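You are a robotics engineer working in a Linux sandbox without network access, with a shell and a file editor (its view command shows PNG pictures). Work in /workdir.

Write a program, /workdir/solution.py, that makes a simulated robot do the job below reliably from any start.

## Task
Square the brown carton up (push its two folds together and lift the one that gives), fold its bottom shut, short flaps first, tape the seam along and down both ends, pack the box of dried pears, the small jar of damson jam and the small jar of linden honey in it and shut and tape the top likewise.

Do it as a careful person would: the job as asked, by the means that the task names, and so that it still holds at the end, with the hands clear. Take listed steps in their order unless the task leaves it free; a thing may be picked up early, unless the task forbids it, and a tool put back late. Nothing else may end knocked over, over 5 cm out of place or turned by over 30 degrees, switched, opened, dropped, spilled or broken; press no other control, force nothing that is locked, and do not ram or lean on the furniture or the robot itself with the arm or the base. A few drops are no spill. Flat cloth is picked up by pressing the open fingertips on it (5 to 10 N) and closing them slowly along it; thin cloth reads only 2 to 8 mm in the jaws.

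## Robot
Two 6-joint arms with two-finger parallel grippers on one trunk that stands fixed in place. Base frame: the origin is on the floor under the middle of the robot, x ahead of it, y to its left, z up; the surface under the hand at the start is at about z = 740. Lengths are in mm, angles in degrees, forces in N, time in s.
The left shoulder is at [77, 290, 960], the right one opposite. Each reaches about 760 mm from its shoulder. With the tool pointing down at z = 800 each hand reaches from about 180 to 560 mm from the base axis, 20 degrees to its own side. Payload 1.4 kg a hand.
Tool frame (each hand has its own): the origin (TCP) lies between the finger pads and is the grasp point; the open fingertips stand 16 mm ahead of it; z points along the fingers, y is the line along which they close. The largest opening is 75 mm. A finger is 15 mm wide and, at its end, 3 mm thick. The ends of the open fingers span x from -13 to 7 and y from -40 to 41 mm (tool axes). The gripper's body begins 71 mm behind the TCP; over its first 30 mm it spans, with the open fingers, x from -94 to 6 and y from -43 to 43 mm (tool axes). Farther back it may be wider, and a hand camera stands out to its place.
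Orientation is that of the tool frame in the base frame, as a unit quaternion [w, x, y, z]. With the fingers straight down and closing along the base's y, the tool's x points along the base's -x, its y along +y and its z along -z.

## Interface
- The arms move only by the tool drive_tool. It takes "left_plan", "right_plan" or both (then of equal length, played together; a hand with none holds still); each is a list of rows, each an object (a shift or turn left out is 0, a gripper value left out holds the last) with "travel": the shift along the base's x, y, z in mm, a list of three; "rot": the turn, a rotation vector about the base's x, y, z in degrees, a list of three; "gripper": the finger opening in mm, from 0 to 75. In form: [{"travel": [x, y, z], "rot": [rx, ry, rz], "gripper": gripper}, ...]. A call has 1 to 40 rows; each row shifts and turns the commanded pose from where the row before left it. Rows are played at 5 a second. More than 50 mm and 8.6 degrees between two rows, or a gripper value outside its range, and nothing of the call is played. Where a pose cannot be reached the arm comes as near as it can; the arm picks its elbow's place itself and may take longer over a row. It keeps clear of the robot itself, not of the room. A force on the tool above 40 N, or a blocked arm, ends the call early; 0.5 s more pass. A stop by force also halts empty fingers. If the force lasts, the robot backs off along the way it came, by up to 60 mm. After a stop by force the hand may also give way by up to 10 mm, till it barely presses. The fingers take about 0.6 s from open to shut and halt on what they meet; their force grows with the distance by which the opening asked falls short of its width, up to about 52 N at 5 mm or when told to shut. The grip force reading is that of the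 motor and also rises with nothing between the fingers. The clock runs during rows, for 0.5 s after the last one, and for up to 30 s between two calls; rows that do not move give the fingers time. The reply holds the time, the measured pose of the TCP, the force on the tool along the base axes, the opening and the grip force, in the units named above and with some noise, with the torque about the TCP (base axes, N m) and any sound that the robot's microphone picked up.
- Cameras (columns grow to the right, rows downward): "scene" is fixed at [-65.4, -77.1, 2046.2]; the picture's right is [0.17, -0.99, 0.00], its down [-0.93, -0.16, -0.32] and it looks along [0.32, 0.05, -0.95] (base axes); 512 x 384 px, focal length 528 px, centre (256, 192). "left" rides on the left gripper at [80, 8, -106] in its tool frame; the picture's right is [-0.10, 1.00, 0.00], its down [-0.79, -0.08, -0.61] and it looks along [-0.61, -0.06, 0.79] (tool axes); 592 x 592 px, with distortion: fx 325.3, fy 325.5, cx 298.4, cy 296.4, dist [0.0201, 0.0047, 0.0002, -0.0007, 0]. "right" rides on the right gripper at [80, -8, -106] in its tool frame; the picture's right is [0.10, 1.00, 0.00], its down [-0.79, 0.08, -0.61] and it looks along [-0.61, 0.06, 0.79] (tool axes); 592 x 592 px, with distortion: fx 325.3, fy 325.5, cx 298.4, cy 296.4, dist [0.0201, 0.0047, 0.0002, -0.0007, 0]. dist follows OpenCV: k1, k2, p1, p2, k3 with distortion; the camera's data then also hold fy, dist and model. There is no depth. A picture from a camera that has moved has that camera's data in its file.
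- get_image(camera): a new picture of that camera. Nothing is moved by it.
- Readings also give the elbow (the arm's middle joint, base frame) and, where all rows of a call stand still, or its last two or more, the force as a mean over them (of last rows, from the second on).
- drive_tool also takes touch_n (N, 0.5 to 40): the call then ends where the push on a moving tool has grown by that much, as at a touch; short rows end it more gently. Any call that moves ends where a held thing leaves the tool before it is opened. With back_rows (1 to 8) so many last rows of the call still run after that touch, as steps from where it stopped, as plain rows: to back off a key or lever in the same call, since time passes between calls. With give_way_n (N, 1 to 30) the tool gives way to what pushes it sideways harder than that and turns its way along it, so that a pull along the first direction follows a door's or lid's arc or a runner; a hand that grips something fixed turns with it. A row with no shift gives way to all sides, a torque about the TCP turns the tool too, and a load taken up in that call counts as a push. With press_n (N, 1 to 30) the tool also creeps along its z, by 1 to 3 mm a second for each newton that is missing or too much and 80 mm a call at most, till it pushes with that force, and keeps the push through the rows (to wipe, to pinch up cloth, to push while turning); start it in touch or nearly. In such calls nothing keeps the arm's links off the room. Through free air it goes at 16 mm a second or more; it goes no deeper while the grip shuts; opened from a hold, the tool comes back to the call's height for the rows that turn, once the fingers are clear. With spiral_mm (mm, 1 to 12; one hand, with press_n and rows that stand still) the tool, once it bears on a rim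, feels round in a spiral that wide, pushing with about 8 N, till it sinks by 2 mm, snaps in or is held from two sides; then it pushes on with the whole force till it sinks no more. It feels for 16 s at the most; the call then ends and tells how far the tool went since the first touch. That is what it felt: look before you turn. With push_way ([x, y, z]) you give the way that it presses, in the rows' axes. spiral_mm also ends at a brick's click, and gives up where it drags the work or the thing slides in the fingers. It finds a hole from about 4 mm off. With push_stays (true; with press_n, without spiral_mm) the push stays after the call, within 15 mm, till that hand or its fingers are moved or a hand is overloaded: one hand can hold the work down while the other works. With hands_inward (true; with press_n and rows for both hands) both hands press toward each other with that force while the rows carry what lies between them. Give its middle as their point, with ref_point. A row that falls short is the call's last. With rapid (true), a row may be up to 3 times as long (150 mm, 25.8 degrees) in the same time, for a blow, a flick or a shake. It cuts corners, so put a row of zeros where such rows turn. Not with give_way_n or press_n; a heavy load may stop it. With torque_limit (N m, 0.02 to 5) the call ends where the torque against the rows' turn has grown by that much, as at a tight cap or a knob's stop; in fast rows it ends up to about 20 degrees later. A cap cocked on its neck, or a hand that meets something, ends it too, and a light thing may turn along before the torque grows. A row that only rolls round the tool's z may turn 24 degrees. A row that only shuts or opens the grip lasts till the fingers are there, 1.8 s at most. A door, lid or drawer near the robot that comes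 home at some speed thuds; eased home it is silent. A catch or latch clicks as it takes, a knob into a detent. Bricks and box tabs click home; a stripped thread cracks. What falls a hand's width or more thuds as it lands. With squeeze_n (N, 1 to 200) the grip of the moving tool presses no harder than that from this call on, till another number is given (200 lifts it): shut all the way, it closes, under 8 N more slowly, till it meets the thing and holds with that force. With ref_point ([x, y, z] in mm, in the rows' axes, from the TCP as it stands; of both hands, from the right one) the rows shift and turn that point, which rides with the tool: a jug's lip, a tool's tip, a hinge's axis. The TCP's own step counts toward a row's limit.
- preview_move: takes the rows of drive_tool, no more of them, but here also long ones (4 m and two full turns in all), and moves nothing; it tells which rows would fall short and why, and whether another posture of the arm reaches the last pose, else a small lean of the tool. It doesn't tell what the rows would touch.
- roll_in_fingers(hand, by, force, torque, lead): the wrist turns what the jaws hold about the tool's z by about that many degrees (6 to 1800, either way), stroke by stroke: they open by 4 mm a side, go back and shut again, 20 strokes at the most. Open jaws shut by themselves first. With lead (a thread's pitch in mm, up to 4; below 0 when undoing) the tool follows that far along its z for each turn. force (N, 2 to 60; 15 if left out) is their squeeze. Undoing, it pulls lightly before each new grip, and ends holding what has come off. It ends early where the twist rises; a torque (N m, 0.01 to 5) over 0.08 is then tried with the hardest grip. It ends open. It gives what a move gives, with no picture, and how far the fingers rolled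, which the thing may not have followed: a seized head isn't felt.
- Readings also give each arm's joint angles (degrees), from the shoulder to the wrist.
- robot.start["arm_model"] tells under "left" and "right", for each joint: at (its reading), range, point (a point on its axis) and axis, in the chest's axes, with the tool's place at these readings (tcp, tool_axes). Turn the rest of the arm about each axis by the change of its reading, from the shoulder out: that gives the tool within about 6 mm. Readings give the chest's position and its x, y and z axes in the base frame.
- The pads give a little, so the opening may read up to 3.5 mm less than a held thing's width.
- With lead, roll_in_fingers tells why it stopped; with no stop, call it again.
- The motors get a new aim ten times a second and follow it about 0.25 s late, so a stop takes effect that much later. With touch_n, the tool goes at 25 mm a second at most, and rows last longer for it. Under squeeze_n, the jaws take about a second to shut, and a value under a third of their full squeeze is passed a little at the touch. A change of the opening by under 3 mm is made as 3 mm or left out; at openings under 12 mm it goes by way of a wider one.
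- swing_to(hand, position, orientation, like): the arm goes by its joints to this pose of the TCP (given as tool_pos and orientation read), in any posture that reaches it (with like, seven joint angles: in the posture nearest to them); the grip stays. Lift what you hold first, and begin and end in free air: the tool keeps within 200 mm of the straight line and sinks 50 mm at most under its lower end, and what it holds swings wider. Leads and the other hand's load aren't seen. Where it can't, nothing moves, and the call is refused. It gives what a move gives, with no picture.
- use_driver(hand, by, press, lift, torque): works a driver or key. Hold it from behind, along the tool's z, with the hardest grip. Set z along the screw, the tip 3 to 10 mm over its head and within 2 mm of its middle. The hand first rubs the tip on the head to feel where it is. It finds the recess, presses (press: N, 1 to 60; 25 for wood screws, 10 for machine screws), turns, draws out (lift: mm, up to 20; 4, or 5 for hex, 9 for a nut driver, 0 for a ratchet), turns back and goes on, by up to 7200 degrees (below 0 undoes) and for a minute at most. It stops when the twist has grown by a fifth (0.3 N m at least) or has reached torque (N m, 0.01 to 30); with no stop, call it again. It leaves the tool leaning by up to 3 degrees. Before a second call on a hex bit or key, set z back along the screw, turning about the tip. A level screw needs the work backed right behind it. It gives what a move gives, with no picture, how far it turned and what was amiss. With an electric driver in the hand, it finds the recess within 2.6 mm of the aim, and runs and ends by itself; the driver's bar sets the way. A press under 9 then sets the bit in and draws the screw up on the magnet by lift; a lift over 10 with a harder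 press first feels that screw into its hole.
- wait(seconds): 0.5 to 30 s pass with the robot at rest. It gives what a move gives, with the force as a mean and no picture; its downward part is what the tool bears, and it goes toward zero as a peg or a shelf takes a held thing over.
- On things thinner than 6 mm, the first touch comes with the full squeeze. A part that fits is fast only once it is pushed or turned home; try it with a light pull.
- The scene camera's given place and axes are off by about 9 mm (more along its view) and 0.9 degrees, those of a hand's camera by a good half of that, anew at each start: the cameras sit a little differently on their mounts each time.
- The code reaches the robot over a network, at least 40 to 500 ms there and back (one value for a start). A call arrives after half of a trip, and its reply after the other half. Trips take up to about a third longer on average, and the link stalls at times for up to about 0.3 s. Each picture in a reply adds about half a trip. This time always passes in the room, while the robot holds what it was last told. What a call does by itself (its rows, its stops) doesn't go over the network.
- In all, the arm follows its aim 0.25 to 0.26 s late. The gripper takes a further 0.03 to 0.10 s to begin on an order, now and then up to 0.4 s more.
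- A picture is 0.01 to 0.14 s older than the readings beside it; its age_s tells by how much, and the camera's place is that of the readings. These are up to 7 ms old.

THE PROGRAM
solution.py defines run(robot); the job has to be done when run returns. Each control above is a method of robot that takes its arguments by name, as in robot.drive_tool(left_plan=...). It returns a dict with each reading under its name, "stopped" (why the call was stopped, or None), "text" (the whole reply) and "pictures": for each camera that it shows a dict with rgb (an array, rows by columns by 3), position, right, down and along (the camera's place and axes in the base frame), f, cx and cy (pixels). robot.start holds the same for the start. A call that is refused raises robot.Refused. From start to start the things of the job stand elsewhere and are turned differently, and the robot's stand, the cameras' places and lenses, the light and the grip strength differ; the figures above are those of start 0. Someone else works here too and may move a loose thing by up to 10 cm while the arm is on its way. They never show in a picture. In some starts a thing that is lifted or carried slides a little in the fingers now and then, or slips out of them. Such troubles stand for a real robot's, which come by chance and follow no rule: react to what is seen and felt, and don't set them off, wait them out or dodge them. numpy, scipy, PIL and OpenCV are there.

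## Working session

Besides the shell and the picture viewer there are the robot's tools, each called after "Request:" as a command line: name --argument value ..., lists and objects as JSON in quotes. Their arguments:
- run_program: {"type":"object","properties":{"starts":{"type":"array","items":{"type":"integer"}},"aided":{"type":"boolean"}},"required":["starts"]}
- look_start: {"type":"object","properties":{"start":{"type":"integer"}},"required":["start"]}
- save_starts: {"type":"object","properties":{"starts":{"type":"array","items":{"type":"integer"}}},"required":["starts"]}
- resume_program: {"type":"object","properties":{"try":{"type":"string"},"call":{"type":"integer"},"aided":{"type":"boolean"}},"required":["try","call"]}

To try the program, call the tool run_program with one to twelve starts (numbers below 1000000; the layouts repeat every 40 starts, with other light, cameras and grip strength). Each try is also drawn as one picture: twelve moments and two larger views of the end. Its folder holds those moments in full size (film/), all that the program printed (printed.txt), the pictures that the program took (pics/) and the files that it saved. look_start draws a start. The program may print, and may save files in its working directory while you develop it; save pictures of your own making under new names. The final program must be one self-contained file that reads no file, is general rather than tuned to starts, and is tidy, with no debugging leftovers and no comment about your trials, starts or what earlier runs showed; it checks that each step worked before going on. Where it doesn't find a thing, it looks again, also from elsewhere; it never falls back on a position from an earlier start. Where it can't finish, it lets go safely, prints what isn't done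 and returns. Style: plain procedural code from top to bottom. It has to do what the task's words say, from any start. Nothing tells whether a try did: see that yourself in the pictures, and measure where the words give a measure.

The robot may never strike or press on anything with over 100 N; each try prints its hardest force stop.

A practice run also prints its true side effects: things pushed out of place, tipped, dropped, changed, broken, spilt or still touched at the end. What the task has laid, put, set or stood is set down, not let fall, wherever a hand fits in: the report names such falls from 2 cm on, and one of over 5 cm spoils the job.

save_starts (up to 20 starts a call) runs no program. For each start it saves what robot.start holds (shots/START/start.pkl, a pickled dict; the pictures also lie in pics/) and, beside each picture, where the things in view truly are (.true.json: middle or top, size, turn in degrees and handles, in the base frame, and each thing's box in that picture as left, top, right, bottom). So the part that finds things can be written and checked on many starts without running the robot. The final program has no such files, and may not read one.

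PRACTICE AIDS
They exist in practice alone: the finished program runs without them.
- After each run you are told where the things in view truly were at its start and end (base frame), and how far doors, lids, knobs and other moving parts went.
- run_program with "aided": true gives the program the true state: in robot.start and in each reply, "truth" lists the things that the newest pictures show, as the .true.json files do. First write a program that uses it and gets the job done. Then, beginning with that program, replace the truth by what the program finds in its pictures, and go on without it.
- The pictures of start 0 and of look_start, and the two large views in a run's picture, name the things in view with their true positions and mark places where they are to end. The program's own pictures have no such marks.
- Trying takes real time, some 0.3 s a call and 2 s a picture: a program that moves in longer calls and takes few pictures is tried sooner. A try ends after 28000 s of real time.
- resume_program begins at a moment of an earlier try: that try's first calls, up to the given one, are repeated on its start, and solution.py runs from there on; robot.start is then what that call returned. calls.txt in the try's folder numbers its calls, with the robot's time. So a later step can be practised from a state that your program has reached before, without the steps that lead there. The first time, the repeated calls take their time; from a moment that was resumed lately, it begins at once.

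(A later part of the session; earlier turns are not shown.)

View /workdir/tmp/m.png

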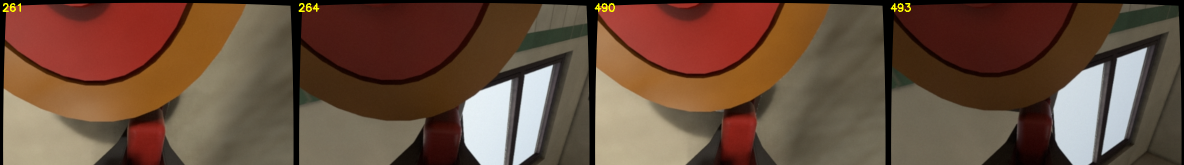

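```bash
cd /workdir && wc -l dev/*.py && cat mk.sh && cat dev/x.py
```

```text
   318 dev/a.py
   115 dev/b.py
   265 dev/c.py
   444 dev/d.py
   102 dev/dbg.py
    32 dev/dry.py
   229 dev/e.py
   141 dev/f.py
    71 dev/g.py
    40 dev/geo.py
    68 dev/h.py
    64 dev/kin.py
   143 dev/move.py
    30 dev/x.py
    25 dev/x0.py
    11 dev/x1.py
    17 dev/x2.py
    16 dev/x_sq.py
  2131 total
cd /workdir; cat $(ls dev/[a-h].py) dev/dbg.py "$@" > solution.py; [ -n "$NODRY" ] && python3 -m py_compile solution.py || python3 dev/dry.py
LAST=99
def dbg_fit(kind,x,share):
    if DRY: return
    t=''
    if TR and kind=='standing':
        p,c,f,up=true_standing(TR);e=x[:3]-p;e[2]=wrap(e[2],180);t='err %s'%e
    print(ROBOT[0].n,kind,x[:4].round().astype(int),'%.2f'%share,t,tr() if kind=='lying' or share<0.9 else '')
def truth_of(name): return next((t for n,t in TR.items() if n.endswith(name)),None)
def dbg_pick(name):
    t=truth_of(name)
    if t: print(ROBOT[0].n,'pick',name[-5:],ROOM[name].round(),'err',ROOM[name][:2]-t['centre'][:2])
def dbg_inside(name,seen):
    t=truth_of(name)
    if t: p=true_standing(TR)[0];print(ROBOT[0].n,'inside',name[-5:],seen,turn(UP,-p[2])@(t['centre']-spot_of(p)),t.get('tilt'))
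FL=[]
def dbg_flip():
    if TR:
        a,b=(vec(*TR[n]['centre']) for n in('brown carton','back wall'));FL.append('%d/%d'%(bearing(((b-a)[0],(b-a)[2])),(a+b)[2]/2-TABLE))
    if len(FL)==len(SOMERSAULT)-2: dbg('flip',*FL);FL.clear()
def dbg_trouble():
    dbg(' '.join('%s line %d'%(f.name,f.lineno) for f in traceback.extract_tb(sys.exc_info()[2])[1:5]))
def main(robot):
    k=resumed(robot);first=int(k['name'][1:])+1 if k and k['name'][0]=='m' else 0
    if k and not first: ROOM['carton']=k['pose'];first={'q':2,'u4':3,'w':4,'y':5}[k['name']]
    if DRY: globals().update(find_standing=lambda v,g,f,u:g,find_lying=lambda v,g,c:(g,88),lies_inside=lambda r,p,n:look(r,spot_of(p,60*UP),340,82,("left",)),tape_seen=lambda v,p,h:np.full(8,abs(p[2]+60)<15),flap_angles=lambda *a:(52,52))
    for i in range(first,min(LAST+1,len(STEPS))):
        if not carry_out(robot,*STEPS[i]): print('FAILED',STEPS[i][0]);return
        if i==0: print({k:round(ROOM[k]) for k in('near','left','right','back','work')},ROOM['gun'])
        mark(robot,'m%d'%i)
    print('ALL DONE')
```

```bash
cd /workdir && cat dev/f.py
```

```text
# ---------------------------------------------------------------- taping

ROLLER = vec(141.5, -50.5, 29)                       # the gun's roller, in the axes of the lying gun


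def gun_grasps(pose, way):
    """Grasps of the gun's handle with the hand's camera behind it (-1), or over its nose as needed for taping (1)."""
    nose = turn(UP, pose[2]) @ X
    return [grasp_at(pose, vec(along, -18, 7), frame(nose * np.tan(np.radians(tilt)) - UP, way * nose), TIP)
            for along in ((-60, -80, -100) if way < 0 else (-52,)) for tilt in (around(15, -15, 45, 6) if way < 0 else (1, 6, -4, 11))]


def gun_stand():
    """Where the gun lies between its uses, turned so that the right hand can take it for taping."""
    return vec(ROOM["work"] + 10, -450, 54)


def lay_gun(robot, goal):
    go(robot, right=holding_gun(goal, 16), speed=70, exact=True)
    go(robot, right=holding_gun(goal, -1), speed=25)
    let_go(robot, "right", 55)
    ROOM["gun"] = goal


def move_gun(robot, goal):
    """Bring the lying gun to a pose."""
    def grasps(pose):
        return sorted(gun_grasps(pose, -1), key=lambda w: -min(4, margin("right", carried(w, pose, goal), carried(w, pose, goal, 18))))

    for _ in range(4):
        if length((ROOM["gun"] - goal)[:2]) < 22 and abs(wrap(ROOM["gun"][2] - goal[2])) < 7:
            return
        grasp = pick(robot, "gun", grasps)
        if grasp is None:
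            break
        ROOM["held"] = (grasp["spot"], grasp["R"].T @ turn(UP, ROOM["gun"][2]))
        go(robot, right=[holding_gun(p, 18) for p in np.linspace(ROOM["gun"], goal, 4)], speed=70, spin=25)
        lay_gun(robot, goal)
        seek(robot, "gun")
    raise Trouble("the tape gun could not be brought to its place")


def raise_gun(robot, pose):
    grasp = pick(robot, "gun", lambda place: gun_grasps(place, 1))
    if grasp is None:
        raise Trouble("the tape gun is out of reach")
    ROOM["held"] = (grasp["spot"], grasp["R"].T @ turn(UP, ROOM["gun"][2]))
    check_gun(robot)
    go(robot, right=moved(grasp, 150 * UP), speed=80)
    go(robot, right=swing("right", gun_ready(pose)), speed=120)
    check_gun(robot)


def rolling(pose, hinge, along, height, pitch, forward=0, down=0, aside=0):
    """The gun's roller at a place along the seam and above the flaps' folds, its nose pitched down."""
    W, (foot, axes) = turn(UP, pose[2]), ROOM["held"]
    return at(spot_of(pose, (along, aside, hinge + height)), W @ turn(Y, pitch) @ turn(X, 90) @ axes.T, None,
              W @ vec(forward, 0, -down), foot + axes @ ROLLER)


def tape_seam(robot, pose, hinge):
    """With the left hand holding the flaps shut, roll tape up the far end and along the seam past its middle.

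    Gives how often the tape was heard to unreel on the end wall."""
    def on_flaps(along, height, opening=None, down=0):
        return at(spot_of(pose, (along, 0, hinge + height)), tool(pose[2], 54), opening, -down * UP)

    def roll(*steps):
        return both(robot, *[against("left", rolling(pose, hinge, *step)) for step in steps], speed=40, spin=20).count("rip")

    travel(robot, TABLE + hinge + 80, left=on_flaps(-35, 62, 66))
    go(robot, left=[on_flaps(-35, *step) for step in ((36, 66), (20, 60, 6), (8, 55, 10), (8, 55, 16))], speed=40)
    dbg('held')
    if where("left")[2] > TABLE + hinge + 20:
        raise Trouble("the flaps do not lie flat")
    go(robot, right=[rolling(pose, hinge, *step) for step in ((150, -30, 104), (132, -44, 108))], speed=80, exact=True)
    rips = 0
    for force in (5, 6.5, 8):
        if rips < 2:
            rips += roll((122, -44, 108), (116, -44, 108, -2), (116, -44, 108, -force)) + roll((116, -8, 108, -force)) + roll((120, -8, 108))
            dbg('end',rips,gunerr(pose,hinge))
    roll((122, 12, 106), (108, 24, 102), (94, 24, 98), (92, 16, 98, 0, 2), (92, 16, 98, 0, 5))
    roll((28, 16, 98, -1, 5))
    go(robot, left=[on_flaps(-35, 8), on_flaps(-35, 18), on_flaps(-76, 18), on_flaps(-76, 8, 55, 8)], speed=60)
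    roll((-14, 16, 98, -1, 5))
    dbg('seam',gunerr(pose,hinge))
    roll((-14, 16, 120, 0, 3))
    roll((-14, 18, 130, 0, 2))
    roll((-14, 20, 140, 0, 2))
    dbg('cut',gunerr(pose,hinge))
    go(robot, right=[rolling(pose, hinge, *step) for step in ((-8, 45, 120), (110, 45, 100, 0, 0, -40))] + [gun_ready(pose)], speed=90)
    go(robot, left=[on_flaps(-76, 8), raised("left", on_flaps(-76, 60), 0)], speed=60)
    return rips


def lower_gun(robot):
    check_gun(robot)
    go(robot, right=swing("right", holding_gun(gun_stand(), 150)), speed=120)
    lay_gun(robot, gun_stand())


def check_gun(robot):
    """See how the gun sits in the fingers."""
    seen = find_held_gun(take(robot, "right"), ROOM["held"])
    if seen is None or ARM["right"]["gap"] < 15:
        raise Trouble("the tape gun slipped from the fingers")
    ROOM["held"] = seen
    ARM["right"]["load"] = (3.8, seen[0] + seen[1] @ vec(10, 0, 29))
    dbg('gun',seen[0]+seen[1]@ROLLER,gunerr())


def holding_gun(pose, lift):
    """The waypoint at which the held gun lies level above a pose."""
    return at(spot_of(pose, lift * UP), turn(UP, pose[2]) @ ROOM["held"][1].T, spot=ROOM["held"][0])


def tape(robot, upright, second):
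    """Tape one half of the seam that is on top and down its end; for the second half, turn the carton round first."""
    hinge = HINGE[upright]
    move_gun(robot, gun_stand())
    pose = turn_carton(robot, upright, work_pose()) if second else look_standing(robot, upright, FOLDED)
    raise_gun(robot, pose)
    ROOM["rips", upright, second] = ROOM.get(("rips", upright, second), 0) + tape_seam(robot, pose, hinge)
    lower_gun(robot)
    pose = look_standing(robot, upright, SHUT)
    wanted = np.arange(8) >= (0 if second else 4)
    seen = tape_seen(ROOM["views"], pose, hinge)
    if not seen[wanted].all():
        seen |= tape_seen(look(robot, spot_of(pose, hinge * UP), 400, 42, aside=15, height=TABLE + hinge + 60), pose, hinge)
    dbg('taped',seen.astype(int))
    if not seen[wanted].all() or not ROOM["rips", upright, second]:
        raise Trouble("the tape did not stick all along")
    if not second:
        ROOM["carton"] = pose + (0, 0, 180)


def gun_ready(pose):
    """The gun held nose down beside the carton's far end."""
    return rolling(pose, HINGE[False], 150, 10, 100, aside=-110)
```

```bash
cd /workdir && cat dev/a.py dev/b.py
```

```text
"""Square up a flat carton, shut and tape its bottom, pack three things in it, shut and tape its top."""
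import itertools
import re

import cv2
import numpy as np
from scipy.optimize import least_squares, minimize
from scipy.spatial.distance import cdist
from scipy.spatial.transform import Rotation

X, Y, UP = np.eye(3)
TABLE = 740.0
SIDE = {"left": 1.0, "right": -1.0}
TIP = 16 * UP                                        # the fingertips, in tool axes
JOINT_LOW = np.array([-148.0, -88, 33, -88, 2, -118])
JOINT_HIGH = np.array([173.0, 118, 175, 88, 178, 118])
LAG = np.array([0.36, 0.5, 0.5, 0.87, 0.82, 0.78])   # degrees by which friction holds an unloaded motor back
PLAY = np.array([0.19, 0.03, 0, 0.03, 0.1, 0.09])    # degrees by which a joint trails its motor
SOFT = np.array([0.72, 0.72, 0.72, 5.7, 5.7, 5.7])   # degrees that a motor gives for each N m
SAG = np.array([0.05, 0.05, 0.05, 0.38, 0.54, 0.3])  # degrees that a joint bends behind its motor for each N m
ARM = {hand: {"zero": np.zeros(6), "shift": np.zeros(3), "mount": np.zeros(6), "bias": np.zeros(6),
              "way": np.zeros(6), "load": (0, np.zeros(3))} for hand in SIDE}


class Trouble(Exception):
    """A step did not work."""


# ---------------------------------------------------------------- geometry

def vec(*values):
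    return np.array(values, float)


def length(v):
    return float(np.linalg.norm(v))


def unit(v):
    return np.asarray(v, float) / length(v)


def wrap(angle, period=360):
    return (angle + period / 2) % period - period / 2


def bearing(v):
    return float(np.degrees(np.arctan2(v[1], v[0])))


def twist(degrees):
    """The rotation matrix of a rotation vector."""
    return cv2.Rodrigues(np.radians(degrees))[0]


def turn(axis, degrees):
    return twist(unit(axis) * degrees)


def turn_between(start, end):
    return Rotation.from_matrix(end @ start.T).as_rotvec(degrees=True)


def tool(heading, dip, roll=0):
    """Tool axes whose fingers point along a heading and dip below the level; without roll the camera is below."""
    return turn(UP, heading) @ turn(Y, dip) @ turn(X, roll) @ turn(Y, 90)


def frame(z, x):
    """Tool axes with z as given and x as near as possible to the given x."""
    z = unit(z)
    x = unit(x - z * (x @ z))
    return np.column_stack([x, np.cross(z, x), z])


def block(xs, ys, zs):
    return np.array(list(itertools.product(xs, ys, zs)), float)


def drum(radius, low, high):
    return np.array([(radius * np.cos(a), radius * np.sin(a), z) for a in np.arange(20) * np.pi / 10 for z in (low, high)])


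# ---------------------------------------------------------------- the arms

FINGER = [np.vstack([block((-7, 7), (0, 3), (16,)), block((-55, 7), (0, 16), (-35,))]),
          np.vstack([block((-55, 7), (0, 16), (-35,)), block((-95, 7), (0, 30), (-60, -50))])]
BODY = block((-94, 6), (-43, 43), (-85, -60))
MOTOR = drum(34, -200, -85) - 44 * X
BOOM = np.vstack([block((0,), (-10, 10), (-130, -115)), block((70, 100), (-22, 22), (-127, -97))])


def placed(solids, p, R):
    return [solid @ R.T + p for solid in solids]


def gripper_solids(opening):
    return [(part + opening / 2 * Y) * vec(1, side, 1) for part in FINGER for side in (1, -1)] + [BODY]


HAND = np.unique(np.vstack([(solid[:, None] + solid).reshape(-1, 3) / 2 for solid in gripper_solids(50) + [BOOM]] + [MOTOR]), axis=0)


def joints_for(hand, p, R):
    """Joint angles for a tool pose; the elbow's falls below its range where the pose is too far."""
    s = SIDE[hand]
    w = p - R @ vec(44, 0, 166.25) - vec(60, 300 * s, 960)
    local = turn(UP, -bearing(w)) @ R
    yaw = np.degrees(np.arcsin(np.clip(local[1, 2], -1, 1)))
    pitch = np.arctan2(-local[2, 2], local[0, 2])
    r = np.hypot(w[0], w[1]) - 20 - 74 * np.cos(pitch)
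    h = w[2] + 74 * np.sin(pitch)
    d = np.hypot(r, h)
    elbow = np.arccos(np.clip((d * d - 264 ** 2 - 252.24 ** 2) / (2 * 264 * 252.24), -1, 1))
    q2 = 90 - np.degrees(np.arctan2(h, r) + np.arctan2(252.24 * np.sin(elbow), 264 + 252.24 * np.cos(elbow)))
    q3 = np.degrees(elbow) + 13.76
    y = turn(UP, -yaw) @ turn(Y, -np.degrees(pitch)) @ local[:, 1]
    return vec(-s * bearing(w), q2, q3 - max(0.0, d - 516.24), np.degrees(pitch) - q2 - q3 + 90, 90 + s * yaw,
               -s * bearing(y[1:]))


def links(hand, q):
    """At these joint angles: a point on each joint's axis and the TCP, the joints' axes, the tool's axes."""
    s = SIDE[hand]
    base = turn(UP, -s * q[0])
    upper = base @ turn(Y, q[1])
    fore = upper @ turn(Y, q[2] - 90)
    wrist = fore @ turn(Y, q[3])
    R = wrist @ tool(s * (q[4] - 90), 0, -s * q[5])
    points = np.cumsum([vec(60, 300 * s, 960), 20 * base @ X, 264 * upper @ UP, fore @ vec(245, 0, 60), 74 * wrist @ X,
                        60 * R @ UP, R @ vec(44, 0, 106.25)], axis=0)
    return points, np.array([-s * UP, base @ Y, base @ Y, base @ Y, s * wrist @ UP, -s * R @ UP]), R


def pose_for(hand, q):
    points, _, R = links(hand, q)
    return points[-1], R


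def give(hand, q, w=None):
    """Under weight, load and push: how far each joint lies off its motor, each motor off its command, and its lag."""
    points, axes, R = links(hand, q)
    weight, middle = ARM[hand]["load"]

    def torque(point, force):
        return np.cross(axes, point - points[:6]) @ force / 1000

    own = sum(torque((points[i] + points[i + 1]) / 2, -n * UP) * (np.arange(6) <= i)
              for i, n in enumerate((0, 13, 9, 6, 4, 5)))
    outer = torque(points[-1] + R @ middle, -weight * UP)
    if w:
        outer = outer + torque(points[-1] + R @ w["spot"], -w["push"])
    slack = vec(0, 0.29, 0, 0, 0, 0) * np.tanh(own + outer)
    return ARM[hand]["zero"] + SAG * (own + outer) + slack, SOFT * outer + 0.03 * own, LAG + 0.09 * np.abs(own + outer)


def true_pose(hand, q):
    p, R = pose_for(hand, q)
    return p + ARM[hand]["shift"], R


def joints(hand, w):
    return joints_for(hand, w["p"] - ARM[hand]["shift"], w["R"])


def margin(hand, *waypoints):
    """How many degrees the joints stay within their ranges; 2 mm between hand and trunk count as a degree."""
    q = np.array([joints(hand, w) for w in waypoints]) - ARM[hand]["zero"]
    x, y, z = np.vstack([HAND @ w["R"].T + w["p"] for w in waypoints]).T
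    chest = np.hypot((x - 155).clip(0), (np.abs(z - 867) - 28).clip(0)).min() - 14
    shoulder = np.sqrt((x - 60) ** 2 + (np.abs(y) - 300) ** 2 + (z - 990).clip(0) ** 2).min() - 70
    return min((q - JOINT_LOW).min(), (JOINT_HIGH - q).min(), chest / 2, shoulder / 2)


def note(reply):
    """Take in the readings of a reply."""
    for hand, arm in ARM.items():
        read = Rotation.from_quat(np.roll(reply[hand + "_orientation"], -1)).as_matrix()
        arm["read"] = (vec(*reply[hand + "_tool_pos"]), read)
        arm["motors"] = np.delete(vec(*reply[hand + "_joint angles"]), 2)
        arm["q"] = arm["motors"] + give(hand, arm["motors"], arm.get("goal"))[0] - PLAY * arm["way"]
        arm["p"], arm["R"] = true_pose(hand, arm["q"])
        arm["gap"] = reply[hand + "_opening"]
        arm["force"] = vec(*reply[hand + "_wrist_force"])


def where(hand, spot=TIP):
    return ARM[hand]["p"] + ARM[hand]["R"] @ spot


def start_afresh(hand):
    """Go on from where the hand is, as the robot does after a stop."""
    arm = ARM[hand]
    arm.update(aim=arm["read"], goal=at(where(hand), arm["R"]), way=np.zeros(6))


def at(point, R, grip=None, push=(0, 0, 0), spot=TIP):
    """A waypoint: the tool's point `spot` is at `point` and exerts the force `push`."""
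    spot = np.asarray(spot, float)
    return {"p": point - R @ spot, "R": R, "grip": grip, "push": np.asarray(push, float), "spot": spot}


def moved(w, shift=(0, 0, 0), grip=None, push=(0, 0, 0)):
    return dict(w, p=w["p"] + shift, grip=grip, push=np.asarray(push, float))


def between(a, b, t):
    spot = b["spot"]
    return at((1 - t) * (a["p"] + a["R"] @ spot) + t * (b["p"] + b["R"] @ spot),
              twist(t * turn_between(a["R"], b["R"])) @ a["R"], b["grip"], (1 - t) * a["push"] + t * b["push"], spot)


def swing(hand, w, start=None):
    """Waypoints that lead to w with all joints turning evenly."""
    a, b = joints(hand, start or ARM[hand]["goal"]), joints(hand, w)
    n = int(np.abs(b - a).max() / 15) + 1
    return [at(*true_pose(hand, a + (b - a) * i / n), w["grip"], spot=(0, 0, 0)) for i in range(1, n)] + [w]


def play(robot, aims):
    """Drive through the commands (place, axes, opening) of one or both hands; gives the replies' text."""
    done, count, text = 0, len(next(iter(aims.values()))), ""
    while done < count:
        plans, sources = {hand: [] for hand in aims}, []
        while done < count:
            shifts = {hand: aims[hand][done][0] - ARM[hand]["aim"][0] for hand in aims}
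            turns = {hand: turn_between(ARM[hand]["aim"][1], aims[hand][done][1]) for hand in aims}
            n = 1 + int(max(max(length(shifts[hand]) / 49, length(turns[hand]) / 8.5) for hand in aims))
            if len(sources) + n > 40:
                break
            for hand in aims:
                p, R, opening = aims[hand][done]
                row = {"travel": (shifts[hand] / n).tolist(), "rot": (turns[hand] / n).tolist()}
                plans[hand] += [row if opening is None else dict(row, gripper=float(opening))] * n
                ARM[hand]["aim"] = (p, R)
            sources += [done] * n
            done += 1
        reply = robot.drive_tool(**{hand + "_plan": rows for hand, rows in plans.items()})
        note(reply)
        text += reply["text"]
        stop = reply["stopped"] or "".join(line for line in reply["text"].splitlines() if "out of reach" in line)
        if stop:
            let_go = re.search(r"row (\d+).*left the tool", stop)
            for hand in aims:
                start_afresh(hand)
            if not let_go or any(ARM[hand]["load"][0] and ARM[hand]["gap"] < 12 for hand in aims):
                raise Trouble("a move was stopped (%s)" % stop)
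            done = sources[min(int(let_go.group(1)), len(sources)) - 1]
    return text


def command(hand, q, w, way):
    """The pose to ask for so that the soft joints, turning this way, come to q."""
    bend, yielding, lag = give(hand, q, w)
    led = q - bend - yielding + (lag + PLAY) * way + ARM[hand]["bias"]
    return pose_for(hand, np.clip(led, JOINT_LOW + vec(1, 1, -12, 1, 1, 1), JOINT_HIGH - 1)) + (w["grip"],)


def rows_for(a, b, speed, spin):
    """How many rows a step takes; one that ends in a first touch is slow."""
    if b["push"].any() and not a["push"].any():
        speed = min(speed, 28)
    seconds = max(length(b["p"] - a["p"]) / speed, length(turn_between(a["R"], b["R"])) / spin)
    return int(5 * seconds + length(b["push"] - a["push"]) / 2.5 + 0.999) or 1


def go(robot, left=None, right=None, speed=150, spin=35, exact=False):
    """Play the waypoints of one or both hands. With `exact`, in free air, take out the error at the end."""
    paths = {hand: [w] if isinstance(w, dict) else list(w) for hand, w in (("left", left), ("right", right)) if w}
    count = max(len(path) for path in paths.values()) + (2 if exact else 0)
    paths = {hand: [ARM[hand]["goal"]] + path + path[-1:] * (count - len(path)) for hand, path in paths.items()}
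    aims, ways = {hand: [] for hand in paths}, {hand: ARM[hand]["way"] for hand in paths}
    last = {hand: joints(hand, path[0]) for hand, path in paths.items()}
    for k in range(count):
        n = max(rows_for(*path[k:k + 2], speed, spin) for path in paths.values())
        for (hand, path), i in itertools.product(paths.items(), range(n)):
            w = between(path[k], path[k + 1], (i + 1) / n)
            q = joints(hand, w)
            if margin(hand, w) < -5:
                raise Trouble("the %s hand cannot reach %s" % (hand, w["p"].round()))
            ways[hand] = np.clip(ways[hand] + (q - last[hand]) / 0.15, -1, 1)
            aims[hand].append(command(hand, q, w, ways[hand]))
            last[hand] = q
    state = {hand: {"goal": dict(path[-1], grip=None), "way": ways[hand]} for hand, path in paths.items()}
    for hand in paths:
        ARM[hand].update(state[hand])
    text = play(robot, aims)
    for hand in paths:
        ARM[hand].update(state[hand])
    if exact:
        settle(robot, last)
    return text


def settle(robot, goals):
    """Lead on the joints that stopped short of their goals, and lead back those that ran past them."""
    for _ in range(3):
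        aims = {}
        for hand, q in goals.items():
            arm = ARM[hand]
            goal, short = arm["goal"], np.clip(q - arm["q"], -1.5, 1.5)
            if length(goal["p"] + goal["R"] @ goal["spot"] - where(hand, goal["spot"])) > 2.5:
                back = (short * arm["way"] <= 0) & (np.abs(short) > 0.2)
                arm["way"] = np.where(back, 0.5 * np.sign(short), arm["way"])
                arm["bias"] = np.clip(arm["bias"] + np.where(back, 0.4, 0.7) * short, -1.5, 1.5)
                aims[hand] = [command(hand, q, goal, arm["way"])] * 3
        if aims:
            play(robot, aims)


def grip(robot, hand, opening, squeeze=200):
    """Move the fingers alone; gives the opening that they come to."""
    note(robot.drive_tool(**{hand + "_plan": [{"gripper": float(opening)}] * 4}, squeeze_n=squeeze))
    return ARM[hand]["gap"]


def pause(robot, seconds):
    note(robot.wait(seconds=seconds))


# ---------------------------------------------------------------- cameras

def arm_solids(hand, own):
    """The arm's parts as convex solids; to its own camera, only those ahead of it."""
    arm = ARM[hand]
    solids = placed(gripper_solids(arm["gap"]) + ([] if own else [MOTOR, BOOM]), arm["p"], arm["R"])
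    if not own:
        points, cube = links(hand, arm["q"])[0] + arm["shift"], block((-40, 40), (-40, 40), (-40, 40))
        solids += [np.vstack([points[i] + cube, points[i + 1] + cube]) for i in (1, 2, 3)]
    return solids


def pixels(view, points):
    """Columns, rows and depths of points in a view."""
    local = (points - view["place"]) @ view["axes"]
    depth = local[..., 2]
    return view["centre"] + view["f"] * local[..., :2] / np.maximum(depth, 10)[..., None], depth


def outline(view, solids, corner=(0, 0), size=None):
    """The pixels that convex solids cover in a view, or in a part of it."""
    mask = np.zeros(size or view["rgb"].shape[:2], np.uint8)
    for solid in solids:
        spots, depth = pixels(view, solid)
        if depth.max() > 10:
            cv2.fillConvexPoly(mask, cv2.convexHull(np.int32((spots - corner) * 16)), 1, shift=4)
    return mask


def camera_pose(shot):
    """Where a hand's camera truly was, given its place by the readings and the arm's state then."""
    hand, motors = shot["camera"], shot["motors"]
    p0, R0 = pose_for(hand, motors)
    p, R = true_pose(hand, motors + shot["bend"] + ARM[hand]["zero"])
    mount = ARM[hand]["mount"]
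    return p + R @ (R0.T @ (shot["told"][0] - p0) + mount[:3]), R @ twist(mount[3:]) @ R0.T @ shot["told"][1]


def take(robot, camera):
    """A hand's picture, freed of distortion, with its camera's data and the pixels that the arms do not hide."""
    picture, arm = robot.get_image(camera=camera)["pictures"][camera], ARM[camera]
    f, centre = picture["f"], vec(picture["cx"], picture["cy"])
    lens, plain = (vec((f, 0, centre[0]), (0, fy, centre[1]), (0, 0, 1)) for fy in (picture.get("fy", f), f))
    rgb = cv2.undistort(np.ascontiguousarray(picture["rgb"]), lens, vec(*picture.get("dist", np.zeros(5))), None, plain)
    axes = Rotation.from_matrix(np.column_stack([picture[k] for k in ("right", "down", "along")])).as_matrix()
    view = {"camera": camera, "rgb": rgb, "f": f, "centre": centre, "told": (vec(*picture["position"]), axes),
            "motors": arm["motors"], "bend": arm["q"] - arm["motors"] - arm["zero"]}
    view["place"], view["axes"] = camera_pose(view)
    hands = [camera] if arm["load"][0] else ARM
    hidden = outline(view, [solid for hand in hands for solid in arm_solids(hand, hand == camera)])
    view["open"] = (cv2.dilate(hidden, np.ones((13, 13), np.uint8)) == 0) & rgb.any(axis=2)
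    return view


def matches(views):
    """Pairs of sight lines, in their cameras' axes, that show the same detail in two views."""
    sift, found, pairs = cv2.SIFT_create(1500, contrastThreshold=0.02), [], []
    for view in views:
        mask = cv2.erode(np.uint8(view["open"]), np.ones((25, 25), np.uint8))
        keys, traits = sift.detectAndCompute(cv2.cvtColor(view["rgb"], cv2.COLOR_RGB2GRAY), mask)
        spots = (vec(*[key.pt for key in keys]).reshape(-1, 2) - view["centre"]) / view["f"]
        found.append((spots, np.sqrt(traits / traits.sum(1, keepdims=True)) if keys else None))
    for i, j in itertools.combinations(range(len(views)), 2):
        if min(len(found[i][0]), len(found[j][0])) < 12:
            continue
        apart = 1 - found[i][1] @ found[j][1].T
        best, two = apart.argmin(1), np.partition(apart, 1, axis=1)
        good = (two[:, 0] < 0.56 * two[:, 1]) & (apart.argmin(0)[best] == np.arange(len(best)))
        u, v = found[i][0][good], found[j][0][best[good]]
        agree = cv2.findEssentialMat(u, v, np.eye(3), cv2.RANSAC, 0.999, 0.003)[1] if len(u) >= 12 else None
        if agree is not None and np.count_nonzero(agree) >= 12:
            kept = np.flatnonzero(agree)
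            pairs += [(i, j, unit([*u[k], 1]), unit([*v[k], 1])) for k in kept[::1 + len(kept) // 60]]
    return [np.array(column) for column in zip(*pairs)]


def set_errors(errors):
    """Put in each arm's joint zeros, shift and camera mount; a hand that points down ahead reads nearly true."""
    ahead = vec(-10, 20, 85, 75, 90, -10)
    for hand, own in zip(ARM, errors.reshape(2, 15)):
        ARM[hand].update(zero=own[:6], mount=own[9:])
        ARM[hand]["shift"] = own[6:9] + pose_for(hand, ahead)[0] - pose_for(hand, ahead + give(hand, ahead)[0])[0]


def calibrate(views, pairs, touches=()):
    """Find the arms' errors that make paired sight lines meet, and put touching fingertips on the table.

    Gives the points where the lines meet, or None if they do not."""
    if not pairs or len(pairs[0]) < 200:
        return None
    first, second, u0, v0 = pairs
    usual = np.tile([0.2, 0.2, 0.2, 3, 3, 3, 2.5, 2.5, 2.5, 3.5, 3.5, 3.5, 0.35, 0.35, 0.35], 2)

    def lines(x):
        set_errors(x * usual)
        places, axes = (np.array(column) for column in zip(*map(camera_pose, views)))
        u, v = np.einsum("nij,nj->ni", axes[first], u0), np.einsum("nij,nj->ni", axes[second], v0)
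        base, normal = places[second] - places[first], np.cross(u, v)
        miss = 325 * (normal * base).sum(1) / np.sqrt((np.cross(base, u) ** 2 + np.cross(base, v) ** 2).sum(1))
        spread = (normal ** 2).sum(1)
        return miss, spread, places[first] + u * ((np.cross(base, v) * normal).sum(1) / spread)[:, None]

    def costs(x, blur):
        miss = lines(x)[0] / blur
        tips = [true_pose(hand, q + ARM[hand]["zero"]) for hand, q in touches]
        heights = [(p + R @ TIP)[2] - TABLE for p, R in tips]
        return np.r_[np.sign(miss) * np.sqrt(np.log1p(miss ** 2) * 600 / len(miss)), 1.5 * np.array(heights), x]

    x = np.zeros(30)
    for blur in (10, 3, 1):
        x = least_squares(costs, x, args=(blur,), max_nfev=12).x
    miss, spread, points = lines(x)
    return points[(np.abs(miss) < 1) & (spread > 0.04)] if np.median(np.abs(miss)) < 0.7 else None
```

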